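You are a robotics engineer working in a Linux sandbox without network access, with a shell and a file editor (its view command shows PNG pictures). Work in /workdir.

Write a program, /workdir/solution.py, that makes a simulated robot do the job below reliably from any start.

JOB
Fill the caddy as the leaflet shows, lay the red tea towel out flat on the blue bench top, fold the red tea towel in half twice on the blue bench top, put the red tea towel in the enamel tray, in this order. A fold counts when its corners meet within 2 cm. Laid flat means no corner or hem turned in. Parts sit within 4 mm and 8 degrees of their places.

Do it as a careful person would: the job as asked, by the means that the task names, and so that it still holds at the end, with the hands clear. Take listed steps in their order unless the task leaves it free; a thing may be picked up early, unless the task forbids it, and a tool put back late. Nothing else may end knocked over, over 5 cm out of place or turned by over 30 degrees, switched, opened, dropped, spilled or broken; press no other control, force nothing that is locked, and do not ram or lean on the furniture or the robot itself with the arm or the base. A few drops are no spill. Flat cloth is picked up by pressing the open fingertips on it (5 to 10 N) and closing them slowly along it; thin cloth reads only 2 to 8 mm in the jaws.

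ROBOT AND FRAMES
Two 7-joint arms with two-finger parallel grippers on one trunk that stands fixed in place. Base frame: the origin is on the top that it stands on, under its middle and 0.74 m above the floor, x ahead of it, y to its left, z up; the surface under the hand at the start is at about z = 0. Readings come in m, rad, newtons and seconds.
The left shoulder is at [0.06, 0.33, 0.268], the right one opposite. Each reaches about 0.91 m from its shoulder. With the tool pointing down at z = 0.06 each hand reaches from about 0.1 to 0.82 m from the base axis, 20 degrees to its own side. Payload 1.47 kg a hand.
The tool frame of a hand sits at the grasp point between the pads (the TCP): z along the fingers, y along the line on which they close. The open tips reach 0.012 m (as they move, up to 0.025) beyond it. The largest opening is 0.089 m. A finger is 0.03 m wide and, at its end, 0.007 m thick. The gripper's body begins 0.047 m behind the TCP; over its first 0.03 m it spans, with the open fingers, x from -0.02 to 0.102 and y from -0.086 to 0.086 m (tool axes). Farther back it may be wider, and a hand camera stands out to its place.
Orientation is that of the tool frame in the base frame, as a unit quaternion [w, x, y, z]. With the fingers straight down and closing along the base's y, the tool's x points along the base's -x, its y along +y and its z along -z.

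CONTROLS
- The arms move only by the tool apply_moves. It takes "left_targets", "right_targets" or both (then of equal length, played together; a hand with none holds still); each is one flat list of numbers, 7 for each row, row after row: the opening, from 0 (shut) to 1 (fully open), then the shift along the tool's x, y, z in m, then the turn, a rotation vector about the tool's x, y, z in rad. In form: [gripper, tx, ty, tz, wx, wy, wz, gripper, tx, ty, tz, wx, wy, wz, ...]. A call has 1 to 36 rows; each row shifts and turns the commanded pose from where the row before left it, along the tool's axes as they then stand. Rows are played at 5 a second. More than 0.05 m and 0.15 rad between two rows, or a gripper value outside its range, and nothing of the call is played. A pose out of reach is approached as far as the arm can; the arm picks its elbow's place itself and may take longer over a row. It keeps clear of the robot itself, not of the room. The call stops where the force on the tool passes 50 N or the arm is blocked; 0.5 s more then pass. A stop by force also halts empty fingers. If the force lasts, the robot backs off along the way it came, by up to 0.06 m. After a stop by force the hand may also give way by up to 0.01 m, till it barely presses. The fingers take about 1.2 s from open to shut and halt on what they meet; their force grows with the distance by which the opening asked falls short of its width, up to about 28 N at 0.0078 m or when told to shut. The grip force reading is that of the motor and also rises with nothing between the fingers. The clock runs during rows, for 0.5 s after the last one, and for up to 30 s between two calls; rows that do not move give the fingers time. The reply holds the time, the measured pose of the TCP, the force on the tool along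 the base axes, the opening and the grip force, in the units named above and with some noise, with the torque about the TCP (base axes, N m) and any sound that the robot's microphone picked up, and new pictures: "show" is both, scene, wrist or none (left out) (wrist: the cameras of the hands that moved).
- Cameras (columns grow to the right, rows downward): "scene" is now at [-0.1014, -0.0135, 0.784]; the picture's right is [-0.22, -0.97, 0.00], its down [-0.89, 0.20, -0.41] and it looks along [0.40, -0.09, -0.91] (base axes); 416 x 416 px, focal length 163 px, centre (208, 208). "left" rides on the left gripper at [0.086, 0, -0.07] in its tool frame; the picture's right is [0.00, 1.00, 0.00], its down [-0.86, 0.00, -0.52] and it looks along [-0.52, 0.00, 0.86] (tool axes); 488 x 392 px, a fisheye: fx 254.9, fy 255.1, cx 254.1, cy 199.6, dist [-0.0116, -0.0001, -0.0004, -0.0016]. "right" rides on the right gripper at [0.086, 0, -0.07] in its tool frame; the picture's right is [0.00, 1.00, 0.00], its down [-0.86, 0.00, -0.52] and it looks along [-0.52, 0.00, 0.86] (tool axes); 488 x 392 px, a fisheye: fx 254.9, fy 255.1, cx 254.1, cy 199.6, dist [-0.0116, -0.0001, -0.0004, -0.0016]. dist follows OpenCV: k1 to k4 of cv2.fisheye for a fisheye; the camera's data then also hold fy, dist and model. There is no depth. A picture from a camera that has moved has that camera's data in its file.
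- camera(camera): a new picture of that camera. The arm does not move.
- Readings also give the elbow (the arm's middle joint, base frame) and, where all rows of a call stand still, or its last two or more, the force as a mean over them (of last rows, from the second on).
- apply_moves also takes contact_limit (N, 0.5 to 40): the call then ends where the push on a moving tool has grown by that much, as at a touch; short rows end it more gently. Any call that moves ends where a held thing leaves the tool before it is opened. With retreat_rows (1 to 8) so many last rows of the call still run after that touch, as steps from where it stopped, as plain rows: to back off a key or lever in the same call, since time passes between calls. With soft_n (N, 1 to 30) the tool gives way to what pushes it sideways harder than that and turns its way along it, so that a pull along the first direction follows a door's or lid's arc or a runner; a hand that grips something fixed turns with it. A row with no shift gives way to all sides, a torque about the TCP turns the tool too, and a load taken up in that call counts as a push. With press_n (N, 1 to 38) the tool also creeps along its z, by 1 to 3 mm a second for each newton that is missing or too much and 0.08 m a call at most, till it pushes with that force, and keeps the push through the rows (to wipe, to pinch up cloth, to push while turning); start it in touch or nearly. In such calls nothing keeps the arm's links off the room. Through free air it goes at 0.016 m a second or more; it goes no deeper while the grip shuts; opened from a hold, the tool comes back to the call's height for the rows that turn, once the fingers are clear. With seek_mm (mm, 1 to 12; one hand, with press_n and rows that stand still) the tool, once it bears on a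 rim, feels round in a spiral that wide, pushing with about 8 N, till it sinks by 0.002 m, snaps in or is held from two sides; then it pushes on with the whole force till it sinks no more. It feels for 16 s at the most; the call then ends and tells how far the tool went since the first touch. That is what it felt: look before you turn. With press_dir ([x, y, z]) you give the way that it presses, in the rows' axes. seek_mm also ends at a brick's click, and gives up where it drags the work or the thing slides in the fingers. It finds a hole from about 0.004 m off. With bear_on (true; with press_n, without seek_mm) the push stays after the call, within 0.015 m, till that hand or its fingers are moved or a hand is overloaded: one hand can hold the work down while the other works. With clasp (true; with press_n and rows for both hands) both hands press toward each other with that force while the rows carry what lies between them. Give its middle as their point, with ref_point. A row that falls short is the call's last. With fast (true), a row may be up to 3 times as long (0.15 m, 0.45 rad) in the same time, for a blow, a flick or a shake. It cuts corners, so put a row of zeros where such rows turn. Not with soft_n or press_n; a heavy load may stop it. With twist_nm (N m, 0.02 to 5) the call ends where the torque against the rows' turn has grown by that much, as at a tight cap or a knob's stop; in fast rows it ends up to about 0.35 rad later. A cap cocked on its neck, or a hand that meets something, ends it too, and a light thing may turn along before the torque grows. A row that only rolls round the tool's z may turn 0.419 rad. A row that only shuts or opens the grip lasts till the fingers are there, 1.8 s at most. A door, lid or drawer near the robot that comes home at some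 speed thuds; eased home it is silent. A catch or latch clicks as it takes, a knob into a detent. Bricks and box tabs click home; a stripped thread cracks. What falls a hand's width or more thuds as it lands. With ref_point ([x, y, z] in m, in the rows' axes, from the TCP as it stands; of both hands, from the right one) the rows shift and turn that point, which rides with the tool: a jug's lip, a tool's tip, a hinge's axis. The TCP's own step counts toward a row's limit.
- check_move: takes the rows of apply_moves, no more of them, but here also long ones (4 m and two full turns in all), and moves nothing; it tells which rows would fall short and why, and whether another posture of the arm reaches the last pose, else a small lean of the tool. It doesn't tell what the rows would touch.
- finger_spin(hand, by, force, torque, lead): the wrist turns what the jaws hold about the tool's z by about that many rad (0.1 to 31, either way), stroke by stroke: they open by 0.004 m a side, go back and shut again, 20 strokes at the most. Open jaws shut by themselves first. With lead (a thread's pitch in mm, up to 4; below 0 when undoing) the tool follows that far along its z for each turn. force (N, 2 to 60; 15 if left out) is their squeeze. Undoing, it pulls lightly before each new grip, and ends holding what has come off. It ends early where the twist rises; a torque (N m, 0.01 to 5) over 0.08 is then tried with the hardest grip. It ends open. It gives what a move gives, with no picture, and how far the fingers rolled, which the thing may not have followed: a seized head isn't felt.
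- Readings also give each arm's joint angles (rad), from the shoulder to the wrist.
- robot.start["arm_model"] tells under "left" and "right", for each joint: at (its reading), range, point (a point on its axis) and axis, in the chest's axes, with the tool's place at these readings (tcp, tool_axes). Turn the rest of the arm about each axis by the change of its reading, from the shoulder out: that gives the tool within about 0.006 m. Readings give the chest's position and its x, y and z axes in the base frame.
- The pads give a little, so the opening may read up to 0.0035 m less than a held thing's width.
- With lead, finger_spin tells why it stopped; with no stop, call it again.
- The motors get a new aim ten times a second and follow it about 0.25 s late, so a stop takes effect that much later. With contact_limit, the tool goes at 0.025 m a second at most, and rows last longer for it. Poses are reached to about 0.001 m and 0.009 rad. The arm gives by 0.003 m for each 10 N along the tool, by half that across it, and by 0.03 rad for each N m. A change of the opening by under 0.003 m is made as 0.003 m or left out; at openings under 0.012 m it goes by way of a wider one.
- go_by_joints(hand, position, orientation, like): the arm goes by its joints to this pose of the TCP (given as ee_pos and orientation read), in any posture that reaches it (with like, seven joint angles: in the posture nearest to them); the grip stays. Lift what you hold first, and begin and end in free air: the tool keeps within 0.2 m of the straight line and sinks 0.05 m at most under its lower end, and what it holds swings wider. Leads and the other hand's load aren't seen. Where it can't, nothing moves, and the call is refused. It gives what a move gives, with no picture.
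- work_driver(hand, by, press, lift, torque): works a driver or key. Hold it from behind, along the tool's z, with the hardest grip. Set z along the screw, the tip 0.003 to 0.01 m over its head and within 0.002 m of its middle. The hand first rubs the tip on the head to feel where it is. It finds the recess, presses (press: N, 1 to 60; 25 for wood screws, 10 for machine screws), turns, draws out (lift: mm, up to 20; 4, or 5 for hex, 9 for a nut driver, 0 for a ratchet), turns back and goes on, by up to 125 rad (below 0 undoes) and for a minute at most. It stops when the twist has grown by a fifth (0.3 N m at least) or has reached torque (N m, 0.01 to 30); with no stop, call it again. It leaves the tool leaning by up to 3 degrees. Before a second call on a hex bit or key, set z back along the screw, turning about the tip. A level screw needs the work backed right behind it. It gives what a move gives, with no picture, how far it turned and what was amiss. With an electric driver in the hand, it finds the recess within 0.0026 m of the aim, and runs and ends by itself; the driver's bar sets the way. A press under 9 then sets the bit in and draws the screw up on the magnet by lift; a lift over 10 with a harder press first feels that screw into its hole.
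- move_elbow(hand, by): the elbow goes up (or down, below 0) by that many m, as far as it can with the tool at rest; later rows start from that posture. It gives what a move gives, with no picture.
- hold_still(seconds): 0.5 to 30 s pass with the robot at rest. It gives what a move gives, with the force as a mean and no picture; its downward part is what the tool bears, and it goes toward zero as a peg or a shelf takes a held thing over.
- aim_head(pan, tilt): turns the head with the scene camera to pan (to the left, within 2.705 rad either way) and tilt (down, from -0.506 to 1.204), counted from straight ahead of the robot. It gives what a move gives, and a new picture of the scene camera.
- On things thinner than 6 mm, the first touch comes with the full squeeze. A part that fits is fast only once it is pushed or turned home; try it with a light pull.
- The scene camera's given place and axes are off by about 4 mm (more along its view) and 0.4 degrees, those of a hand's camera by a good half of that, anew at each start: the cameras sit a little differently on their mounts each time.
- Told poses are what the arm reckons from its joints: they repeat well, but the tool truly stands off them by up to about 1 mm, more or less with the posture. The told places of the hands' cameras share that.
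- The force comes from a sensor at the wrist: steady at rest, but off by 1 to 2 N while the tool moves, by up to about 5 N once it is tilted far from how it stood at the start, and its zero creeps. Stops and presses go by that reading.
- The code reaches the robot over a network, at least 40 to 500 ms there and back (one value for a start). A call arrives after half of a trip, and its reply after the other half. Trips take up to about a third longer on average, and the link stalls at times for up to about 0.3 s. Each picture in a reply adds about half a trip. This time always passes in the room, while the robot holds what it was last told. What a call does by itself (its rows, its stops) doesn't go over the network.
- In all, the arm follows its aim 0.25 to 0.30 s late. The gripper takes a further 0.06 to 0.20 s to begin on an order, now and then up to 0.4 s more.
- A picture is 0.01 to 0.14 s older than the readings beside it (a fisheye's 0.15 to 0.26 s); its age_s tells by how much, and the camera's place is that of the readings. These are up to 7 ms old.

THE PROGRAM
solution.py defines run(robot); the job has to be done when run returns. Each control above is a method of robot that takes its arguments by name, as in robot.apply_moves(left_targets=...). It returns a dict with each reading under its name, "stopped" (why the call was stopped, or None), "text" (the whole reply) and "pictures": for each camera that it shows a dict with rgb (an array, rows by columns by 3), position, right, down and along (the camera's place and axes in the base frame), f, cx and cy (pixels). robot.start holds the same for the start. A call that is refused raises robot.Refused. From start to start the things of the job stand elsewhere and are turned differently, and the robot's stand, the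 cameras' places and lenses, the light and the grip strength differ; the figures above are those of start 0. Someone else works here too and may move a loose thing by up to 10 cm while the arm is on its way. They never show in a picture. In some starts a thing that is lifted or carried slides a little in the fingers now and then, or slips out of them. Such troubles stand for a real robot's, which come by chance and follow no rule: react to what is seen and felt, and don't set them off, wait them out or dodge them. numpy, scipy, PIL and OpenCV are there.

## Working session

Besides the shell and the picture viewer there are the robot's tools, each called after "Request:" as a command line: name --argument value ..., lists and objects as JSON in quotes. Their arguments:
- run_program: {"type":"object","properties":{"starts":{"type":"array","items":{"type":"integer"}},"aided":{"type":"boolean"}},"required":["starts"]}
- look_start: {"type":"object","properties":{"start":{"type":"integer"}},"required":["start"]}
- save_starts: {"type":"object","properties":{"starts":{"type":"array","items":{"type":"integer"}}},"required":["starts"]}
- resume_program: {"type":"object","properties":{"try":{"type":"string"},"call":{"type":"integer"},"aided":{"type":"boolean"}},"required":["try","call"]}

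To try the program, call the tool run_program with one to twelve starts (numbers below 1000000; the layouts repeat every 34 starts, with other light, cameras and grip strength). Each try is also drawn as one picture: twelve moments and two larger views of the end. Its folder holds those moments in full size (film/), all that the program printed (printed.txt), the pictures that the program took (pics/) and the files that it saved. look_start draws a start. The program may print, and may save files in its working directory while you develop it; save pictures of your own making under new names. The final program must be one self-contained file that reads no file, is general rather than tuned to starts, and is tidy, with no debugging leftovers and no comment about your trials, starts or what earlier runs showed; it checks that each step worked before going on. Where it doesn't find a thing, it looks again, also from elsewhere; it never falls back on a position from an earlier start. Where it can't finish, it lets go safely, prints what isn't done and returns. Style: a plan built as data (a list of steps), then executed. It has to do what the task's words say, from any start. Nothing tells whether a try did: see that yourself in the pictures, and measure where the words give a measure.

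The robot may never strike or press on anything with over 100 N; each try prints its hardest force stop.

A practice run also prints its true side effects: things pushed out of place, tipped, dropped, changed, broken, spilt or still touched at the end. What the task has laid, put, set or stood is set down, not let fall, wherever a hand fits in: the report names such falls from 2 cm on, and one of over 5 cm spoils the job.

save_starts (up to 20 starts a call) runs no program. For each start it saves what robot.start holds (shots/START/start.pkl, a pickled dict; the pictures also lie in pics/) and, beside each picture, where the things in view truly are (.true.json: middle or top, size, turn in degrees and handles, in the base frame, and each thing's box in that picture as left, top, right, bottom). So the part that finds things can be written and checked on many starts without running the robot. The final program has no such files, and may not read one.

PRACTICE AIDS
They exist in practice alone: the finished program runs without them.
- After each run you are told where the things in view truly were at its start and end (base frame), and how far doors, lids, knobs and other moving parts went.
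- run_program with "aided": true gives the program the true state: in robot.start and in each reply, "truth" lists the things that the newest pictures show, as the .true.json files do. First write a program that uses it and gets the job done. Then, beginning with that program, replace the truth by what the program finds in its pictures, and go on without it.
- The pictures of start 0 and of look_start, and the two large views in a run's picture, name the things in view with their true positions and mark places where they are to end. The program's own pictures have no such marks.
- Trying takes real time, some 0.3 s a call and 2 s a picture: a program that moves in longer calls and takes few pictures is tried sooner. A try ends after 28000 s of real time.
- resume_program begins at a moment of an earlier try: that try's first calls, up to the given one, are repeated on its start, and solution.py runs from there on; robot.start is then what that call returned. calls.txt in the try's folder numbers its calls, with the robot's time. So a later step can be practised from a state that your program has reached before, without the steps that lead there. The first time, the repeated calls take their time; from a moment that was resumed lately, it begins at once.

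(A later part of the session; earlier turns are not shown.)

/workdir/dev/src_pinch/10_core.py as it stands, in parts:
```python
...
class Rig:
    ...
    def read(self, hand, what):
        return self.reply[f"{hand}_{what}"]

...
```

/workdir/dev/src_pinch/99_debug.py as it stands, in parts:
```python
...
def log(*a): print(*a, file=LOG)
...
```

```bash
cd /workdir; cat > dev/f6.py <<'E'
# fold 1 by scooping: where the errors come from
import sys,re,glob,ast,numpy as np
for d in sorted(sum([glob.glob('/workdir/runs/%s_start*'%r) for r in sys.argv[1:]],[])):
    L=open(d+'/log.txt').read(); i=L.find('scooped')
    if i<0 or 'landed' not in L: continue
    T=lambda s:[np.array(ast.literal_eval(m)) for m in re.findall(r'TOWEL .*? (\[\[.*?\]\])',s)]
    pre=T(L[:i-40])[-1]; j=L.find('landed'); mid=T(L[i-40:j-40]); aft=T(L[j-40:]); sc,ov,la=mid[0],mid[-1],aft[0]; en=aft[1] if len(aft)>1 else la
    B=[(1000*np.array(a.split(),float),1000*np.array(b.split(),float)) for a,b in re.findall(r'BELOW \[(.*?)\] \[(.*?)\]',L[i:j])]
    o=d.split('/')[-1].replace('_start',':')
    for h,t,n,b in (('l',0,1,B[0]),('r',3,2,B[1])):
        P=lambda s:1000*np.array(re.findall(r'apply %s \[(.*?)\]'%h,s)[-1].split(','),float)
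        ps,pl=P(L[:i]),P(L[:j])
        o+=' | %s droop %3d in %3d hz %2d low %3d %3d %3d %3d  seen %3d below %3d un %3d  e %3d %3d'%(h,pre[t,2],pre[n,0]+313-ps[0],sc[t,2],sc[n,0]-pre[n,0],ov[n,0]-sc[n,0],la[n,0]-ov[n,0],en[n,0]-la[n,0],b[0][0]-pre[n,0],b[1][0]-ov[n,0],pl[0]-en[t,0],*(en[t]-en[n])[:2])
    print(o)
E
python3 dev/f6.py 088; grep -B12 -m1 "RETRY" runs/088_start67/log.txt | cut -c1-150; grep -B9 -m1 "RETRY" runs/088_start49/log.txt | cut -c1-150
```

```text
088:35 | l droop  -5 in  15 hz 31 low   1   0   5  -1  seen   0 below   3 un  24  e   5  -3 | r droop   1 in  10 hz 30 low   3   0  -3  -1  seen   1 below   0 un  22  e   7   1
088:36 | l droop  -5 in  13 hz 31 low   2  -1   0   0  seen   1 below   3 un  22  e  11   2 | r droop   1 in  13 hz 28 low   0   3  -3   0  seen  -1 below   0 un  19  e   8   3
088:40 | l droop  -6 in  13 hz 33 low   3   0   1   0  seen   2 below   2 un  27  e   5  -1 | r droop   0 in  11 hz 30 low   5  -1  -1   0  seen   0 below  -1 un  25  e   1   3
088:41 | l droop  -5 in  11 hz 30 low   5   0   2   0  seen   4 below   3 un  23  e   9  -6 | r droop   1 in   7 hz 27 low   7   0  -6   0  seen   4 below   2 un  20  e  14   0
088:45 | l droop  -2 in  11 hz 31 low   4   3   4   0  seen   3 below   0 un  24  e   3  -8 | r droop  -2 in  14 hz 32 low   3  -5  -2  -3  seen  -3 below  -2 un  23  e   5   2
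088:49 | l droop  -7 in  15 hz 31 low   0   2  -1   0  seen   1 below   7 un  34  e   5  -7 | r droop   0 in   7 hz 30 low   7  -2  -4   0  seen   5 below   2 un  23  e   9   2
088:57 | l droop  -5 in  14 hz 34 low   3   4  -2   1  seen   1 below   5 un  45  e  -8 -11 | r droop -11 in  18 hz 34 low   0  -3  -1 -11  seen  -7 below  -2 un  30  e   5  -4
088:59 | l droop  -4 in  11 hz 26 low   4   0  -1   0  seen   4 below  -3 un  20  e   9   0 | r droop   0 in   9 hz 30 low   4   0   0   0  seen   2 below   2 un  22  e   5   5
088:60 | l droop  -7 in  13 hz 33 low   2   0   0   0  seen   2 below  -2 un  23  e   5   0 | r droop   0 in  15 hz 34 low   2  -1   0  -1  seen  -4 below  -3 un  24  e  -1   4
088:64 | l droop  -6 in  11 hz 31 low   5   0   7  -8  seen   4 below   6 un  39  e  -1  -4 | r droop   0 in   8 hz 30 low   7   0   0  -1  seen   4 below   3 un  24  e   5   2
088:65 | l droop  -4 in  11 hz 29 low   4   1   6   0  seen   3 below   2 un  25  e   2  -7 | r droop  -1 in  11 hz 32 low   3  -2  -4   0  seen   0 below   0 un  22  e   7   4
088:67 | l droop  -4 in  15 hz 32 low   1   0   1   0  seen   0 below   1 un  24  e   7  -1 | r droop   1 in   8 hz 26 low   0   0  -3   0  seen   3 below   1 un  10  e  18  -2
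TOWEL fold the towel in half  [[348, -35, 115], [255, -28, 1], [250, -482, 1], [344, -481, 105]] open 0.56 top 0.115 gaps 01 147 32 140 | 03 446 12 45
  #198 apply l [0.2873, -0.0506, 0.0393] F [-0.3, -1.0, 0.4] w 0.002 27.7 t 356.2 elb [0.13 0.24 0.54]
  #198 apply r [0.2756, -0.4696, 0.0403] F [0.0, 0.3, -0.2] w 0.0016 28.0 t 356.2 elb [ 0.04 -0.33  0.56]
GRIP [0.002, 0.0016]
  #199 pic 37 right
TOWEL fold the towel in half landed [[288, -33, 36], [256, -29, 1], [247, -482, 2], [279, -486, 28]] open 0.53 top 0.036 gaps 01 47 32 41 | 03 453 12 
  #200 apply l [0.2748, -0.0503, 0.0393] F [0.3, -1.0, 0.2] w 0.0497 0.0 t 358.1 elb [0.13 0.24 0.54]
  #200 apply r [0.2638, -0.4697, 0.0408] F [-0.3, 0.0, -0.5] w 0.0497 0.1 t 358.1 elb [ 0.03 -0.33  0.56]
  #201 apply l [0.2744, -0.0503, 0.0792] F [0.1, -1.1, -0.3] w 0.0497 0.0 t 359.5 elb [0.09 0.27 0.56]
  #201 apply r [0.2638, -0.4697, 0.0808] F [0.0, -0.1, -0.7] w 0.0497 0.1 t 359.5 elb [-0.01 -0.29  0.56]
  #202 apply l [0.2743, -0.0502, 0.1998] F [0.5, -1.2, 0.3] w 0.0497 0.1 t 361.0 elb [0.05 0.38 0.56]
  #203 go_by l [0.33, 0.5005, 0.1997] F [0.3, -0.8, 0.1] w 0.0497 0.1 t 363.8 elb [-0.02  0.28  0.55]
RETRY the arms have no room for a move
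  #142 go_by l [0.3309, 0.5001, 0.2006] F [0.3, -0.1, 0.2] w 0.0 20.2 t 262.8 elb [-0.02  0.28  0.55]
  #143 apply r [0.4121, -0.3075, 0.1996] F [0.3, 0.0, 1.0] w 0.0 17.3 t 264.9 elb [ 0.   -0.32  0.56]
  #144 go_by r [0.4261, -0.3088, 0.3102] F [0.0, -0.2, 1.2] w 0.0 17.4 t 266.1 elb [-0.   -0.33  0.56]
  #145 pic 28 right
TOWEL lay the towel out flat  [[577, -131, 13], [279, -87, 1], [356, -479, 2], [565, -506, 1]] open 0.84 top 0.031 gaps 01 301 32 210 | 03 375 12 399 
  SEEN True [ 0.418  -0.3205] -4.5 [0.3098 0.4494] [[571, -111], [283, -89], [319, -537], [560, -503]]
FLAPS [0.0107 0.0112 0.0687 0.0446] [0.0282 0.0257 0.0611 0.031 ] dent 0.0456
FLAP depth 0.069 [ 0.336  -0.4783] [-0.8526 -0.5225]
  #146 go_by r [0.3365, -0.4777, 0.1205] F [0.0, 0.0, 0.8] w 0.0 17.1 t 268.9 elb [ 0.01 -0.3   0.56]
RETRY a pose is out of the left arm's reach
```

```bash
cd /workdir; ls runs | tail -2; wc -l dev/src/*.py; cat dev/build.sh; cat dev/src/45_fold.py
```

```text
088_start65
088_start67
  299 dev/src/10_core.py
  132 dev/src/20_view.py
  144 dev/src/30_caddy.py
  277 dev/src/35_fill.py
  115 dev/src/40_cloth.py
  371 dev/src/45_fold.py
   51 dev/src/90_main.py
    6 dev/src/97_exp.py
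    2 dev/src/98_known.py
   99 dev/src/99_debug.py
 1496 total
#!/bin/bash
# build.sh 'line'...  : dev build with a custom run(); 'main' : the real run() with logging; no arguments: the final program
cd /workdir
if [ $# -eq 0 ]; then python3 dev/final.py; else
cat dev/src/[1-9]*.py > solution.py
{ echo; echo 'main=run'; echo 'def run(robot):'; echo '    robot=Spy(robot)'; echo '    try:'; for l in "$@"; do echo "        $l"; done; echo '    except Exception: log("CRASH",traceback.format_exc())'; } >> solution.py
fi; python3 -m py_compile solution.py


# ---------------------------------------------------------------- working the towel

CAMERA = vec(0.086, 0, -0.07)       # where a hand's camera rides, in the tool frame
PARKED = Pose(vec(0.33, 0.5, 0.2), down(0))
INWARD = {LEFT: rad(-90), RIGHT: rad(90)}
SCOOPING = {LEFT: (22, 25), RIGHT: (33, 0)}     # lean and tilt; the left hand reaches the bench's edge only so
STRIP_SIZE = vec(0.155, 0.457)
SPREAD = dict(width=0.085, force=5, step=0.011)     # open fingertips slide folded layers as one
FLAT, FOLDED_ONCE, FOLDED_TWICE = ((0.22, 0.3), (0.42, 0.55)), ((0.145, 0.43), (0.185, 0.5)), ((0.145, 0.21), (0.205, 0.26))


def by_tip(tip, axes, width=None):
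    """The pose that puts the middle between the fingertips at a point."""
    return Pose(tip - tip_reach(width or 0) * axes[:, 2], axes, width)


def by_finger(tip, axes, width, side):
    """The pose that puts the lowest corner of the finger on one side level with a point."""
    dip = 0.015 * abs(axes[2, 0]) * axes[:, 2]
    return by_tip(tip - dip - axes[:, 1] * np.sign(axes[:2, 1] @ side) * max(width, 0.004) / 2, axes, width)


class Folding:
    """Lays the towel flat, folds it and puts it in the tray. It is always measured with the right hand's camera."""

    def __init__(self, rig, filling):
        self.rig, self.filling = rig, filling
        self.tray = self.edge = self.cloth = self.overhanging = None

    # -- looking

    def park(self):
        if length(self.rig.pose(LEFT).point - PARKED.point) > 0.01:
            self.rig.travel(LEFT, PARKED)

    def look(self, point, height, yaw=0.0):
        """A view from a height with a point in its middle, and the left hand out of the way."""
        self.park()
        self.lift(RIGHT, vec(point, 0.2))
        self.rig.travel(RIGHT, Pose(vec(point + 0.26 * height * ray(yaw), height) - down(yaw) @ CAMERA, down(yaw)))
        return self.rig.look(RIGHT)

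    def lift(self, hand, point):
        """Take a low right hand to a point, rising only there: close to its base, its elbow would go too far back."""
        here = self.rig.pose(hand)
        if hand == RIGHT and here.point[2] < 0.11:
            self.rig.move({hand: [Pose(vec(point[:2], z), here.axes) for z in (0.09, point[2])]})

    def see_tray(self):
        self.tray = find_tray([self.look(vec(0.38, 0.05), 0.4, rad(90))])
        self.tray = find_tray([self.look(self.tray.centre, 0.3, rad(90))])
        log("TRAY", error_tray(self.tray))

    def see(self, centre, height=0.38, yaw=0.0):
        """Measure the towel, from further places while a part of it is out of sight."""
        views = [self.look(centre, height, yaw)]
        self.cloth = Cloth(views)
        for side in (1, -1):
            if not self.cloth.whole:
                views.append(self.look(vec(0.4, centre[1] + 0.1 * side), 0.38, side * rad(90)))
                self.cloth = Cloth(views)
        note(self.cloth)
        return self.cloth

    def obstacles(self):
        """The tray's walls and the things at the caddy's end of the bench, as balls."""
        walls = [at_height(at_height(self.tray.sides().reshape(-1, 2), z), radius) for z, radius in ((0.01, 0), (TRAY_TOP - TRAY_LIP, TRAY_LIP))]
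        return np.vstack([self.filling.obstacles(), *walls])

    def berth(self, wish, margin):
        """The box nearest to a wished one that keeps a margin from all other things, or as much of it as can be."""
        balls = self.obstacles()
        things = np.vstack([balls[balls[:, 2] < 0.02], *(vec(arm.base, 0, 0.055) for arm in self.rig.arms.values())])
        shifts = grid(np.arange(-0.02, 0.001, 0.004), np.arange(-0.06, 0.061, 0.001)).reshape(-1, 2)
        rooms = (wish.outside(things[:, :2] - shifts[:, None]) - things[:, 3]).min(1)
        best = np.argmax(4 * np.minimum(rooms, margin) - np.linalg.norm(shifts, axis=1))
        log("BERTH", wish.centre + shifts[best], "room %.3f" % rooms[best])
        return wish._replace(centre=wish.centre + shifts[best])

    # -- what the hands do

    def fingertips(self, paths, width=0.0):
        """Paths of (point, yaw) as poses just over the cloth; a hand leans over its fingers' flat side to reach far."""
        poses = {}
        for hand, path in paths.items():
            home, side = self.rig.arms[hand].base - path[0][0], across(ray(path[0][1]))
            lean = np.clip((length(home) - 0.68) / 0.15, 0, 0.35)
            poses[hand] = [self.aside(by_tip(vec(point, 0.008), down(yaw, lean, side * np.sign(side @ home)), width))[0]
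                           for point, yaw in path]
        return poses

    def aside(self, *poses):
        """Poses of a hand, moved along the bench as little as it takes to be clear of the other things."""
        balls = self.obstacles()
        for shift in sorted(np.arange(-0.024, 0.025, 0.003), key=abs):
            moved = [pose._replace(point=pose.point + (0, shift, 0)) for pose in poses]
            if all(clearance(pose, balls) > 0.005 for pose in moved):
                if abs(shift) > 0.001: log("ASIDE %.3f" % shift, poses[0].point)
                return moved
        raise NoRoom("there is no room for a hand at the towel")

    def come_down(self, paths):
        """Bring hands from above to the starts of their paths, with the arms posed to follow these."""
        for hand in sorted(paths, reverse=True):
            first, last = paths[hand][0], paths[hand][-1]
            way = [Pose(vec(first.point[:2], 0.12), first.axes), *paths[hand], raised(last, 0.03)]
            self.lift(hand, way[0].point)
            self.rig.travel(hand, way[0], self.rig.arms[hand].best_swing(way))
        self.rig.move({hand: [raised(path[0], 0.04)] for hand, path in paths.items()}, step=0.03)
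        if self.rig.move({hand: [raised(path[0], 0.004)] for hand, path in paths.items()}, step=0.005, contact_limit=8):
            raise Failed("something is in the way of a hand")
        self.rig.move({hand: path[:1] for hand, path in paths.items()})
        return paths

    def draw(self, paths, force=5.5, step=0.006):
        """Press the fingertips on the cloth and draw it along; the force is on top of what they read in the air."""
        force += np.clip(max(self.rig.read(hand, "ft_force")[2] for hand in paths), 0, 3)
        self.rig.move({hand: path[1:] for hand, path in paths.items()}, step=step, turn=0.06, rest=5, press_n=force)
        self.rig.rise(paths, 0.06)

    def slide(self, boxes, holds, width=0.0, **options):
        """Draw the whole towel from box to box; holds gives each hand's (point, yaw) in the box's frame."""
        paths = {hand: [(box.at(point), box.angle + yaw) for box in boxes] for hand, (point, yaw) in holds.items()}
        self.draw(self.come_down(self.fingertips(paths, width)), **options)

    def holding(self, hand, ahead, point, lean, tilt=0):
        """Tool axes for an edge across the way ahead. The hand's top leans that way by some degrees, as far as
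        the arm's reach allows, and tilts outward along the edge."""
        yaw = heading(ahead) + INWARD[hand]
        limits = (vec(0.235, 0.725) - length(point - 0.28 * rad(tilt) * ray(yaw) - self.rig.arms[hand].base)) / 0.3
        return spin(np.clip(rad(lean), *limits) * vec(across(ahead), 0)) @ down(yaw, -rad(tilt))

    def scoop(self, points, ahead, depth):
        """Pass a finger of each hand under an edge that hangs over the bench's, turn it up and shut the jaws."""
        rig, paths = self.rig, {}
        for hand, point in points.items():
            inmost, (lean, tilt) = max(0.007 - depth, self.edge + 0.005 - point[0]), SCOOPING[hand]
            low = max(0.005 - 0.085 * np.sin(rad(lean)), -0.034)
            way = [(0.012, 0.03, lean - 8), (0.01, -0.012, lean - 3), (0.002, low, lean), (inmost + 0.005, low, lean),
                   (inmost, 0.75 * low, lean), (inmost, 0.35 * low, lean), (inmost - 0.002, 0.001, lean), (-depth, 0.007, lean)]
            widths = [0.085] * len(way) + [*np.linspace(0.085, 0.014, 9), 0, 0]
            way += [(-depth, 0.007, angle) for angle in np.linspace(lean, lean - 5, 11)]
            paths[hand] = self.aside(*(by_finger(vec(point + out * ahead, z), self.holding(hand, ahead, point - depth * ahead, angle, tilt), width, ahead)
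                                       for (out, z, angle), width in zip(way, widths)))
            rig.travel(hand, Pose(vec(point - 0.04 * ahead, 0.13), self.holding(hand, ahead, point, 0, tilt)))
        rig.move({hand: path[:4] for hand, path in paths.items()}, step=0.02)
        if rig.move({hand: path[4:8] for hand, path in paths.items()}, step=0.003, contact_limit=12):
            self.edge += 0.003
            rig.shift(points, vec(0.01 * ahead, 0.01))
            raise Failed("a finger has met the bench's edge")
        rig.play({hand: path[8:] for hand, path in paths.items()})
        self.check_grip(points)

    def check_grip(self, hands):
        log("GRIP", [self.rig.read(hand, "gripper_width") for hand in hands])
        if not all(map(self.rig.holds, hands)):
            raise Failed("the towel is not in the jaws")

    def station(self, hand, ahead, point, *stance):
        return self.aside(by_tip(vec(point, stance[0]), self.holding(hand, ahead, point, *stance[1:]), 0.0))[0]

    def carry(self, ahead, ways, step=0.02):
        """Take held edges through stations, and feel that they are still held."""
        self.rig.move({hand: [self.station(hand, ahead, *station) for station in way] for hand, way in ways.items()},
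                      step=step, turn=0.1)
        self.check_grip(ways)

    def unhand(self, hands, outward, width):
        """Open the jaws slowly, following the edge as it drops, and lift the hands off."""
        poses = {hand: self.rig.pose(hand) for hand in hands}
        self.rig.play({hand: [Pose(pose.point + vec(outward * w / 4, 0), pose.axes, w)
                              for w in (0, 0, *np.linspace(0.013, width, 4), width)] for hand, pose in poses.items()})
        self.rig.shift(hands, 0.04 * UP, step=0.014)

    def check_size(self, bounds, trouble):
        """Fail unless the sides of the towel's box, the shorter one first, are within bounds."""
        size = np.sort(self.cloth.box.size)
        if (size < bounds[0]).any() or (size > bounds[1]).any():
            raise Failed(f"{trouble}: it covers {size[0]:.3f} by {size[1]:.3f} m")

    # -- laying it flat

    def open_flap(self, flap):
        """Draw a turned-in corner out, across the nearer side first, while the other hand pins the cloth behind it."""
        rig, box, (depth, corner, outward) = self.rig, self.cloth.opened(), flap
        local = turned(outward, -box.angle)
        insets = np.array([(0.045, 0.008), (0.02, 0.012)])[:, ::1 if abs(local[1]) > abs(local[0]) else -1]
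        way = [corner - (2 * depth - 0.031) * outward, *(corner - turned(insets * np.sign(local), box.angle))]
        pin = box.nearest(corner - max(0.39, 2 * depth + 0.15) * outward, inset=0.04)
        yaw = heading(across(outward) * np.sign(-outward[1]))
        hand, other = (LEFT, RIGHT) if outward[1] > 0 else (RIGHT, LEFT)
        log("FLAP depth %.3f" % depth, way[0], outward)
        paths = self.come_down(self.fingertips({hand: [(point, yaw) for point in way], other: [(pin, yaw)]}))
        rig.shift([other], 0, rest=4, press_n=8, bear_on=True)
        self.draw({hand: paths[hand]}, force=4.5, step=0.012)
        rig.rise([other], 0.08)

    def square_up(self, goal):
        """Draw two corners to their places: those of a side that falls short, or else the one farthest off and its opposite."""
        now, inward = self.cloth.corners, goal.corners(0.03) - goal.corners()
        sides = {pair: length(now[pair[0]] - now[pair[1]]) for pair in ((FAR_LEFT, FAR_RIGHT), (NEAR_LEFT, NEAR_RIGHT))}
        pair = min(sides, key=sides.get)
        if sides[pair] > TOWEL_SIZE[1] - 0.04:
            pair = (NEAR_LEFT, FAR_RIGHT) if np.linalg.norm(now - goal.corners(), axis=1).argmax() % 2 else (FAR_LEFT, NEAR_RIGHT)
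        log("SQUARE", pair)
        paths = {hand: [(points[corner] + inward[corner], goal.angle + INWARD[hand]) for points in (now, goal.corners())]
                 for hand, corner in zip(HANDS, pair)}
        self.draw(self.come_down(self.fingertips(paths)))

    def lay_flat(self):
        """Slide the towel to a free place, open its turned-in corners and draw it square."""
        self.see_tray()
        y = self.tray.centre[1] - 0.22
        self.edge = find_bench_edge([self.look(vec(0.53, y), 0.25, rad(90))], y)
        log("EDGE %.4f" % self.edge)
        goal = self.berth(Box(vec(self.edge - 0.186, self.tray.centre[1] - 0.35), 0.0, TOWEL_SIZE), 0.012)
        squared = False
        for attempt in range(12):
            cloth = self.see(goal.centre)
            self.check_size(FLAT, "the towel cannot be opened")
            box = cloth.opened()
            flaps = [flap for flap in map(cloth.flap, (NEAR_RIGHT, NEAR_LEFT, FAR_RIGHT, FAR_LEFT))
                     if flap.depth > (0.026 if squared else 0.045)]
            errors = np.linalg.norm(cloth.corners - goal.corners(), axis=1)
            log("FLAPS", np.array([cloth.flap(k).depth for k in range(4)]), errors, "dent %.4f" % -cloth.box.outside(cloth.outline).min())
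            squared = False
            if np.linalg.norm(box.corners() - goal.corners(), axis=1).max() > (0.05 if attempt else 0.008):
                self.slide([box, goal], {LEFT: ((-0.105, 0.11), rad(-25)), RIGHT: ((0.105, -0.165), rad(-25))})
            elif flaps:
                for flap in flaps:
                    self.open_flap(flap)
            elif errors.max() > 0.011:
                self.square_up(goal)
                squared = True
            else:
                return
        raise Failed("the towel does not lie flat")

    # -- folding it

    def far_corners(self):
        """Where the flat towel's far corners are; over the bench's edge they droop, so go by the near ones."""
        corners = self.cloth.corners
        return {hand: vec(corners[near, 0] + 0.312, corners[far, 1])
                for hand, near, far in ((LEFT, NEAR_LEFT, FAR_LEFT), (RIGHT, NEAR_RIGHT, FAR_RIGHT))}

    def bring_hem_to_edge(self):
        """Draw the flat towel by its far corners till its far hem hangs a little over the bench's edge."""
        for _ in range(4):
            far = self.far_corners()
            short = {hand: self.edge + 0.018 - far[hand][0] for hand in HANDS}
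            log("SHORT", np.round([1000 * v for v in short.values()]))
            if max(map(abs, short.values())) < 0.004:
                return
            paths = {hand: [(far[hand] + (out - 0.05, 0) + 0.03 * ray(INWARD[hand]), INWARD[hand])
                            for out in (0, short[hand] + 0.002 * np.sign(short[hand]))] for hand in HANDS}
            self.draw(self.come_down(self.fingertips(paths)))
            self.see(vec(self.edge - 0.14, self.cloth.box.centre[1]))
        raise Failed("the towel's hem does not hang over the bench's edge")

    def fold_lengthwise(self):
        """Scoop up the two far corners and carry them over to the near ones, with the hem taut between the hands."""
        self.bring_hem_to_edge()
        box, corners, far = self.cloth.box, self.cloth.corners, self.far_corners()
        near = {LEFT: corners[NEAR_LEFT], RIGHT: corners[NEAR_RIGHT]}
        ahead, left = ray(box.angle), across(ray(box.angle))
        inset = {LEFT: -0.03 * left, RIGHT: 0.022 * left}
        held = {LEFT: 0.036 * ahead, RIGHT: 0.031 * ahead}      # the cloth that unrolls from the jaws
        tilt = {LEFT: 22, RIGHT: 18}

        def arc(hands, *stations):
            ends = {hand: np.array([far[hand] - 0.021 * ahead, near[hand] + held[hand]]) + inset[hand] for hand in hands}
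            self.carry(ahead, {hand: [((1 - share, share) @ ends[hand], z, lean,
                                       np.interp(share, (0, 0.24), (SCOOPING[hand][1], tilt[hand])))
                                      for share, z, lean in stations] for hand in hands})

        self.scoop({hand: far[hand] + inset[hand] for hand in HANDS}, ahead, 0.021)
        peek('scooped')
        try:
            arc(HANDS, (0.01, 0.022, 20), (0.07, 0.044, 15), (0.24, 0.08, 8), (0.47, 0.118, 0), (0.58, 0.122, 0), (0.77, 0.093, -3))
        except Failed:
            if any(map(self.rig.holds, HANDS)):
                arc(list(filter(self.rig.holds, HANDS)), (0.45, 0.09, 0), (0.2, 0.06, 0), (0.08, 0.025, 0))
            raise
        near = {hand: corner_below(self.rig.look(hand), near[hand], -ahead - 0.6 * unit(inset[hand])) for hand in HANDS}
        arc(HANDS, (0.9, 0.056, -8), (0.975, 0.03, -12), (1, 0.016, -12))
        peek('landed')
        self.unhand(HANDS, -ahead, 0.05)
        self.see(box.centre - 0.03 * ahead)
        self.check_size(FOLDED_ONCE, "the towel is not folded in half")

    def hang_over_edge(self):
        """Slide the folded towel till its far end hangs over the bench's edge as wished; that end droops, so go by the other."""
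        goal = self.overhanging
        for _ in range(4):
            box = self.see(goal.centre, 0.32, rad(90)).box
            out = self.cloth.end(-1)[0] - (goal.centre[0] - goal.size[0] / 2)
            log("OUT %.3f" % out, "far %.3f" % (self.cloth.end(1)[0] - self.edge), "%.1f" % np.degrees(box.angle))
            if -0.006 < out < 0.008 and abs(box.angle) < rad(8):
                return
            if self.tray.outside(self.cloth.outline).min() < 0:
                break
            self.slide([box, Box(box.centre - (out + 0.002 * np.sign(out), 0), 0.0, box.size)],
                       {RIGHT: ((box.size[0] / 2 - 0.12, 0), INWARD[RIGHT])}, **SPREAD)
        raise Failed("the towel's end does not hang over the bench's edge")

    def turn_strip(self):
        """Turn the folded strip a quarter turn, so that one end hangs a little over the bench's far edge."""
        box = self.cloth.box
        start = vec(self.edge - 0.262, box.centre[1])
        end = vec(self.edge + 0.02 - STRIP_SIZE[1] / 2, min(self.tray.centre[1] - 0.22, -0.14))
        self.overhanging = Box(end, 0.0, STRIP_SIZE[::-1])
        way = [self.berth(Box(start + (end - start) * share, rad(angle), STRIP_SIZE), 0.012)
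               for angle, share in ((10, 0), (20, 0), (45, (0.1, 0.1)), (70, (0.6, 0.55)))]
        self.slide([box, *way, Box(end, rad(90), STRIP_SIZE)],
                   {LEFT: ((0, 0.15), INWARD[LEFT]), RIGHT: ((0, -0.15), INWARD[RIGHT])}, **SPREAD)
        self.hang_over_edge()

    def fold_across(self):
        """Scoop up the end that hangs over the edge, as one turns a page, and carry it over to the other end."""
        box, corners = self.cloth.box, self.cloth.corners
        ahead, left = ray(box.angle), across(ray(box.angle))

        def arc(corner, *stations):
            self.carry(ahead, {RIGHT: [(corner + out * ahead + (0.052 + aside) * left, z, lean) for out, aside, z, lean in stations]})

        self.check_size(FOLDED_ONCE, "the first fold has not held")
        self.scoop({RIGHT: corners[FAR_RIGHT] + 0.052 * left + 0.002 * ahead}, ahead, 0.025)
        pull = 0.718 - corners[FAR_RIGHT, 0]
        arc(corners[FAR_RIGHT], (-0.015, 0, 0.023, 30), (0.022, 0, 0.04, 15), (pull, 0, 0.075, 0))
        near = corners[NEAR_RIGHT] + (pull + 0.045) * ahead - 0.015 * left
        arc(near, (0.31, 0, 0.13, 0), (0.22, 0.025, 0.15, 0), (0.145, 0.035, 0.11, -10))
        near = corner_below(self.rig.look(RIGHT), near, -ahead - left)
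        arc(near, (0.075, 0.035, 0.052, -20), (0.04, 0.014, 0.025, -20), (0.025, 0, 0.016, -20), (0.02, 0, 0.016, -20))
        self.unhand([RIGHT], -ahead, 0.05)
        self.see(near + 0.115 * ahead + 0.08 * left, 0.28, rad(90))
        self.check_size(FOLDED_TWICE, "the towel is not folded twice")

    # -- into the tray

    def turn_stack(self):
        """Turn the folded towel half round, so that its four hems hang a little over the bench's far edge."""
        box = self.cloth.box
        middle = vec(self.edge - 0.19, min(self.tray.centre[1] - 0.28, -0.19))
        size = vec(length(self.cloth.end(1) - self.cloth.end(-1)), box.size[1])
        self.overhanging = Box(vec(self.edge + 0.027 - size[0] / 2, middle[1]), 0.0, size)
        way = [Box(centre, angle, size) for centre, angle in (
            (middle, box.angle), (middle, rad(90)), (middle, rad(180)), (self.overhanging.centre + (0.005, 0), rad(180)))]
        self.slide([box, *way], {RIGHT: ((0, 0), rad(-90))}, **SPREAD)
        self.hang_over_edge()

    def put_in_tray(self):
        """Scoop up all four hems, lift the towel and lay it out along the tray's floor."""
        box = self.cloth.box
        self.check_size(FOLDED_TWICE, "the second fold has not held")
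        self.see_tray()
        ahead, side = ray(box.angle), box.size[1] / 2 - 0.07
        start = self.cloth.end(1) + side * across(ahead)
        self.scoop({RIGHT: start}, ahead, 0.035)
        self.carry(ahead, {RIGHT: [(start - back * ahead, z, lean) for back, z, lean in (
            (0.032, 0.03, 30), (0.055, 0.11, 15), (0.12, 0.2, 0), (0.19, 0.26, 0))]})
        self.carry(ray(self.tray.angle), {RIGHT: [(self.tray.at((x, side)), z, lean) for x, z, lean in (
            (-0.13, 0.26, 0), (-0.115, 0.205, 0), (-0.055, 0.163, 5), (0.022, 0.097, 15), (0.065, 0.045, 25), (0.078, 0.022, 25))]}, step=0.016)
        self.unhand([RIGHT], ray(self.tray.angle), 0.04)
        self.see(self.tray.centre, 0.3, rad(90))
        log("RIM %.4f" % self.tray.outside(self.cloth.outline).max())
        self.check_size(FOLDED_TWICE, "the towel has not stayed folded")
        if self.tray.outside(self.cloth.outline).max() > 0.005:
            raise Failed("the towel hangs over the tray's rim")
```

```bash
cd /workdir; cat dev/src/10_core.py; cat dev/src/90_main.py
```

```text
"""Fill the sauce caddy, lay the tea towel flat, fold it twice and put it in the enamel tray.

Lengths are in metres and angles in radians, in the robot's base frame.
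"""
import re
from collections import namedtuple
from contextlib import suppress
from functools import partial

import cv2
import numpy as np
from scipy.optimize import least_squares
from scipy.spatial.distance import cdist
from scipy.spatial.transform import Rotation

rad = np.radians
LEFT, RIGHT = HANDS = ("left", "right")
OPEN = 0.089            # widest opening of the jaws
ELBOW_BACK = -0.075     # the elbows stay ahead of this x, clear of what stands behind the robot


class Failed(Exception):
    """A step cannot go on as planned."""


# ---------------------------------------------------------------- geometry

def vec(*values):
    return np.hstack(values).astype(float)


def length(v):
    return float(np.linalg.norm(v))


def unit(v):
    return np.asarray(v, float) / length(v)


def heading(v):
    return float(np.arctan2(v[1], v[0]))


def ray(angle):
    return vec(np.cos(angle), np.sin(angle))


def turned(points, angle):
    c, s = np.cos(angle), np.sin(angle)
    return np.asarray(points, float) @ np.array([[c, s], [-s, c]])


def across(v):
    """The direction a quarter turn to the left of v."""
    return vec(-v[1], v[0])


def wrap(angle):
    return (angle + np.pi) % (2 * np.pi) - np.pi


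def spin(rotvec):
    return Rotation.from_rotvec(rotvec).as_matrix()


def rotvec_of(matrix):
    return Rotation.from_matrix(matrix).as_rotvec()


def at_height(points, z):
    points = np.asarray(points, float)
    return np.concatenate([points, np.broadcast_to(z, points.shape[:-1])[..., None]], -1)


def down(yaw, lean=0.0, toward=None):
    """Tool axes with the fingers down and the camera toward yaw; the hand's top leans toward a direction."""
    c, s = np.cos(yaw), np.sin(yaw)
    toward = ray(yaw) if toward is None else toward
    return spin(lean * vec(across(toward), 0)) @ np.array([[c, s, 0], [s, -c, 0], [0, 0, -1.0]])


def yaw_of(axes):
    return heading(axes[:2, 0] + across(axes[:2, 1]))


def lean_of(axes):
    """How far the hand's top leans toward its camera."""
    return -np.arcsin(axes[2, 0])


def tip_reach(width):
    """How far the fingertips stand beyond the TCP at this opening."""
    return 0.026 - 0.013 * (width / OPEN) ** 2.5


Pose = namedtuple("Pose", "point axes width", defaults=[None])


# ---------------------------------------------------------------- the robot

class Arm:
    """Kinematic model of one arm, to choose postures and to foresee where the links will go."""

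    def __init__(self, start, hand):
        model, chest = start["arm_model"][hand], np.array(start["chest position"])
        self.zero, self.limits = np.array(model["at"]), np.array(model["range"])
        self.axes = np.array([unit(axis) for axis in model["axis"]])
        self.points = np.array(model["point"]) + chest
        self.tool = Pose(np.array(model["tcp"]) + chest, np.array(model["tool_axes"]).T)
        self.base = self.points[0, :2]
        self.sign = 1 if hand == RIGHT else -1

    def links(self, joints):
        """The tool's pose, and a point and the axis of each joint."""
        turns = spin(self.axes * (joints - self.zero)[:, None])
        frame, shift, points, axes = np.eye(3), np.zeros(3), [], []
        for point, axis, turn in zip(self.points, self.axes, turns):
            points.append(frame @ point + shift)
            axes.append(frame @ axis)
            shift, frame = shift + frame @ (point - turn @ point), frame @ turn
        return Pose(frame @ self.tool.point + shift, frame @ self.tool.axes), np.array(points), np.array(axes)

    def solve(self, joints, pose, swing=None):
        """Joints for a pose, by least motion from the given ones; swing puts the elbow that far to the left."""
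        side = vec(across(unit(pose.point[:2] - self.base)), 0)
        for _ in range(60):
            tool, points, axes = self.links(joints)
            error = vec(pose.point - tool.point, rotvec_of(pose.axes @ tool.axes.T))
            jacobian = np.vstack([np.cross(axes, tool.point - points).T, axes.T])
            if swing is not None:
                error = vec(error, np.clip(swing - (points[3] - points[1]) @ side, -0.02, 0.02))
                jacobian = np.vstack([jacobian, vec(np.cross(axes[:3], points[3] - points[:3]) @ side, 0, 0, 0, 0)])
            if np.abs(error).max() < 5e-4:
                return joints
            step = jacobian.T @ np.linalg.solve(jacobian @ jacobian.T + 1e-4 * np.eye(len(error)), error)
            joints = joints + step * min(1, 0.25 / np.abs(step).max())
        return None

    def posture(self, pose, swing=0.0):
        """Joints for a pose with the elbow up, swung outward where it would stand too far back."""
        bearing = heading(pose.point[:2] - self.base)
        joints = vec(self.sign * bearing, 0.1, 0, 2.0, 0, 1.1, -self.sign * wrap(yaw_of(pose.axes) - bearing))
        for extra in np.arange(0, 0.13, 0.04):
            joints = self.solve(joints, pose, swing - np.sign(bearing) * extra)
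            if joints is None or (np.abs(joints - self.limits.mean(1)) > np.ptp(self.limits, axis=1) / 2 - 0.05).any():
                return None
            if self.links(joints)[1][3, 0] > ELBOW_BACK + 0.02:
                return joints
        return None

    def best_swing(self, path):
        """The elbow's swing at a path's start that keeps it from going too far back on the way."""
        def least_x(swing):
            joints, least = self.posture(path[0], swing), ELBOW_BACK + 0.03
            for pose in path[1:]:
                joints = None if joints is None else self.solve(joints, pose)
                least = -1 if joints is None else min(least, self.links(joints)[1][3, 0])
            return least
        return max((0.0, 0.04, -0.04, 0.08, -0.08), key=least_x)

    def balls(self, joints):
        """Centres and radii of balls that fill the arm and its hand."""
        tool, points, _ = self.links(joints)
        hand = tool.point + np.array([[0, 0, -0.27], [0, 0, -0.12], [0, -0.04, -0.07], [0, 0.04, -0.07],
                                      [0.03, 0, -0.12], [0.082, 0, -0.08]]) @ tool.axes.T
        rods = [(points[1], points[3], 0.055), (points[3], points[5], 0.05), (points[5], points[6], 0.05),
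                (*hand[0:2], 0.05), (*hand[2:4], 0.035), (*hand[4:6], 0.028)]
        return (np.vstack([np.linspace(a, b, 9) for a, b, _ in rods]), np.repeat([r for _, _, r in rods], 9))


class Rig:
    """The robot's controls, in terms of poses in the base frame."""

    def __init__(self, robot):
        self.robot, self.reply = robot, robot.start
        self.arms = {hand: Arm(robot.start, hand) for hand in HANDS}
        self.width = {hand: 0.0 if self.read(hand, "finger_force") > 5 else min(OPEN, self.read(hand, "gripper_width"))
                      for hand in HANDS}
        self.mount = {hand: np.zeros(6) for hand in HANDS}

    def read(self, hand, what):
        return self.reply[f"{hand}_{what}"]

    def pose(self, hand):
        w, x, y, z = self.read(hand, "orientation")
        return Pose(np.array(self.read(hand, "ee_pos")), Rotation.from_quat([x, y, z, w]).as_matrix(), self.width[hand])

    def look(self, hand):
        tool = self.pose(hand)._replace(width=self.read(hand, "gripper_width"))
        return View(self.robot.camera(camera=hand)["pictures"][hand], self.mount[hand], tool)

    def foresee(self, paths):
        """Refuse paths on which an elbow would go too far back or the arms would meet."""
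        joints = {hand: np.array(self.read(hand, "joint angles")) for hand in HANDS}
        count = len(next(iter(paths.values())))
        room_now = None
        for index in [*range(0, count - 1, 2), count - 1]:
            for hand in paths:
                joints[hand] = self.arms[hand].solve(joints[hand], paths[hand][index])
                if joints[hand] is None:
                    raise Failed(f"a pose is out of the {hand} arm's reach")
            (a, ra), (b, rb) = (self.arms[hand].balls(joints[hand]) for hand in HANDS)
            room = (min(self.arms[hand].links(joints[hand])[1][3, 0] for hand in paths) - ELBOW_BACK,
                    (np.linalg.norm(a[:, None] - b, axis=2) - ra[:, None] - rb).min())
            room_now = room_now or room
            if any(later < min(0, now - 0.003) for later, now in zip(room, room_now)):
                raise Failed("the arms have no room for a move")

    def play(self, paths, **options):
        """Play one row between each two poses of each hand's path. With contact_limit, tells if it touched."""
        self.foresee(paths)
        rows = {hand: [vec(b.width / OPEN, a.axes.T @ (b.point - a.point), rotvec_of(a.axes.T @ b.axes))
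                       for a, b in zip(path, path[1:])] for hand, path in paths.items()}
        laden = any(map(self.holds, paths))
        for first in range(0, len(next(iter(rows.values()))), 36):
            targets = {f"{hand}_targets": vec(*rows[hand][first:first + 36]).tolist() for hand in rows}
            self.reply = self.robot.apply_moves(**targets, **options)
            self.width.update({hand: paths[hand][:first + 37][-1].width for hand in paths})
            stop = self.reply["stopped"]
            if stop and "left the tool" in stop and not laden:      # cloth that only clung to the fingers
                row = first + int(re.search(r"row (\d+)|$", stop)[1] or 1)
                return self.move({hand: path[row:] for hand, path in paths.items()}, **options)
            if stop and ("left the tool" in stop or not {"contact_limit", "seek_mm"} & set(options)):
                raise Failed(stop)
            if stop:
                return True
            if "out of reach" in self.reply["text"] or "meet the other arm" in self.reply["text"]:
                raise Failed("a pose is out of reach")
        return False

    def move(self, goals, step=0.04, turn=0.14, rest=0, **options):
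        """Take each hand through its poses in straight lines, after resting for some rows."""
        paths = {hand: [self.pose(hand)] * (1 + rest) for hand in goals}
        for poses in zip(*goals.values()):
            legs = [(paths[hand], paths[hand][-1], pose, rotvec_of(pose.axes @ paths[hand][-1].axes.T))
                    for hand, pose in zip(goals, poses)]
            count = max(1, *(int(np.ceil(max(length(b.point - a.point) / step, length(w) / turn)))
                             for _, a, b, w in legs))
            for path, a, b, w in legs:
                width = a.width if b.width is None else b.width
                path += [Pose(a.point + (b.point - a.point) * t, spin(w * t) @ a.axes, width)
                         for t in np.arange(1, count + 1) / count]
        return self.play(paths, **options)

    def shift(self, hands, offset, width=None, **options):
        poses = {hand: self.pose(hand) for hand in hands}
        return self.move({hand: [Pose(p.point + offset, p.axes, width)] for hand, p in poses.items()}, **options)

    def rise(self, hands, z, **options):
        """Move hands straight up or down to a height."""
        poses = {hand: self.pose(hand) for hand in hands}
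        return self.move({hand: [Pose(vec(p.point[:2], z), p.axes)] for hand, p in poses.items()}, **options)

    def swing(self, hand, goal, **options):
        """Go straight to a pose, turning the hand the way round that its wrist allows."""
        start, base = self.pose(hand), self.arms[hand].base
        bearings = [heading(p.point[:2] - base) for p in (start, goal)]
        yaws = [yaw_of(p.axes) for p in (start, goal)]
        turn = wrap(yaws[1] - bearings[1]) - wrap(yaws[0] - bearings[0]) + wrap(bearings[1] - bearings[0])
        half = Pose((start.point + goal.point) / 2, spin([0, 0, turn / 2]) @ start.axes, goal.width)
        return self.move({hand: [half, goal] if abs(turn) > 2 else [goal]}, **options)

    def travel(self, hand, goal, swing=0.0):
        """Take an empty hand through free air to a pose, with the arm in a known posture."""
        floor = max(0.12, min(goal.point[2], 0.2))
        if self.pose(hand).point[2] < floor - 0.01:
            self.rise([hand], floor)
        joints = self.arms[hand].posture(goal, swing)
        if joints is None:
            raise Failed(f"a pose is out of the {hand} arm's reach")
        x, y, z, w = Rotation.from_matrix(goal.axes).as_quat()
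        try:
            self.reply = self.robot.go_by_joints(hand=hand, position=goal.point.tolist(),
                                                 orientation=[w, x, y, z], like=joints.tolist())
        except self.robot.Refused:
            self.swing(hand, Pose(goal.point, goal.axes))
        if self.reply["stopped"]:
            raise Failed(self.reply["stopped"])

    def holds(self, hand):
        """Whether shut jaws have something between them; on thin cloth their force reads low."""
        width = self.read(hand, "gripper_width")
        return self.width[hand] == 0 and width > 0.001 and (width < 0.015 or self.read(hand, "finger_force") > 5)

    def withdraw(self, hand):
        """Lift an empty hand clear and set it upright; close to its base it stays lower, for its elbow's sake."""
        point, axes, _ = self.pose(hand)
        top = 0.2 if length(point[:2] - self.arms[hand].base) > 0.3 or point[1] < -0.5 else 0.09
        self.move({hand: [Pose(vec(point[:2], z), turn) for z, turn in (
            (max(point[2], min(point[2] + 0.06, top)), axes), (max(point[2], top), down(yaw_of(axes), max(lean_of(axes), 0))))]})

    def let_go(self, hands):
        """Lower whatever the hands hold till it rests, open them and lift them clear."""
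        holding = [hand for hand in hands if self.holds(hand)]
        if holding:
            self.rise(holding, 0.028, step=0.01, contact_limit=3)
        for hand in hands:
            self.shift([hand], 0, width=min(self.read(hand, "gripper_width") + 0.02, OPEN))
            self.withdraw(hand)


# ---------------------------------------------------------------- the job

Step = namedtuple("Step", "goal action before_retry", defaults=[None])


def plan(rig):
    """The job's steps. Each one checks its own result; one that may be tried again tells what must come first."""
    filling = Filling(rig)
    folding = Folding(rig, filling)
    return [
        Step("take the left hand out of the way", folding.park),
        *(Step(f"put the {part.name} in the caddy", partial(filling.put, part)) for part in LEAFLET),
        Step("lay the towel out flat", folding.lay_flat, folding.park),
        Step("fold the towel in half", folding.fold_lengthwise, folding.lay_flat),
        Step("turn the folded towel to the bench's edge", folding.turn_strip),
        Step("fold the towel in half again", folding.fold_across, folding.hang_over_edge),
        Step("turn the towel's hems to the bench's edge", folding.turn_stack),
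        Step("put the towel in the tray", folding.put_in_tray, folding.hang_over_edge),
    ]


def execute(rig, step):
    for retries in (2, 1, 0):
        try:
            TAG[0] = step.goal; log("STEP", step.goal, "call", rig.robot.n)
            return step.action()
        except Failed as failure:
            if not (retries and step.before_retry):
                raise
            print(f"Trying again to {step.goal}: {failure}.")
            log("RETRY", failure)
            rig.let_go(HANDS)
            step.before_retry()


def run(robot):
    rig = Rig(robot)
    RIG[0] = rig
    steps = plan(rig)
    for index, step in enumerate(steps):
        try:
            execute(rig, step)
        except (Failed, robot.Refused) as failure:
            log("FAILED", traceback.format_exc())
            with suppress(Failed, robot.Refused):
                rig.let_go(HANDS)
            print(f"Stopped: {failure}. Not done: {'; '.join(rest.goal for rest in steps[index:])}.")
            return
    print("The caddy is filled, and the towel lies folded in the tray.")
```

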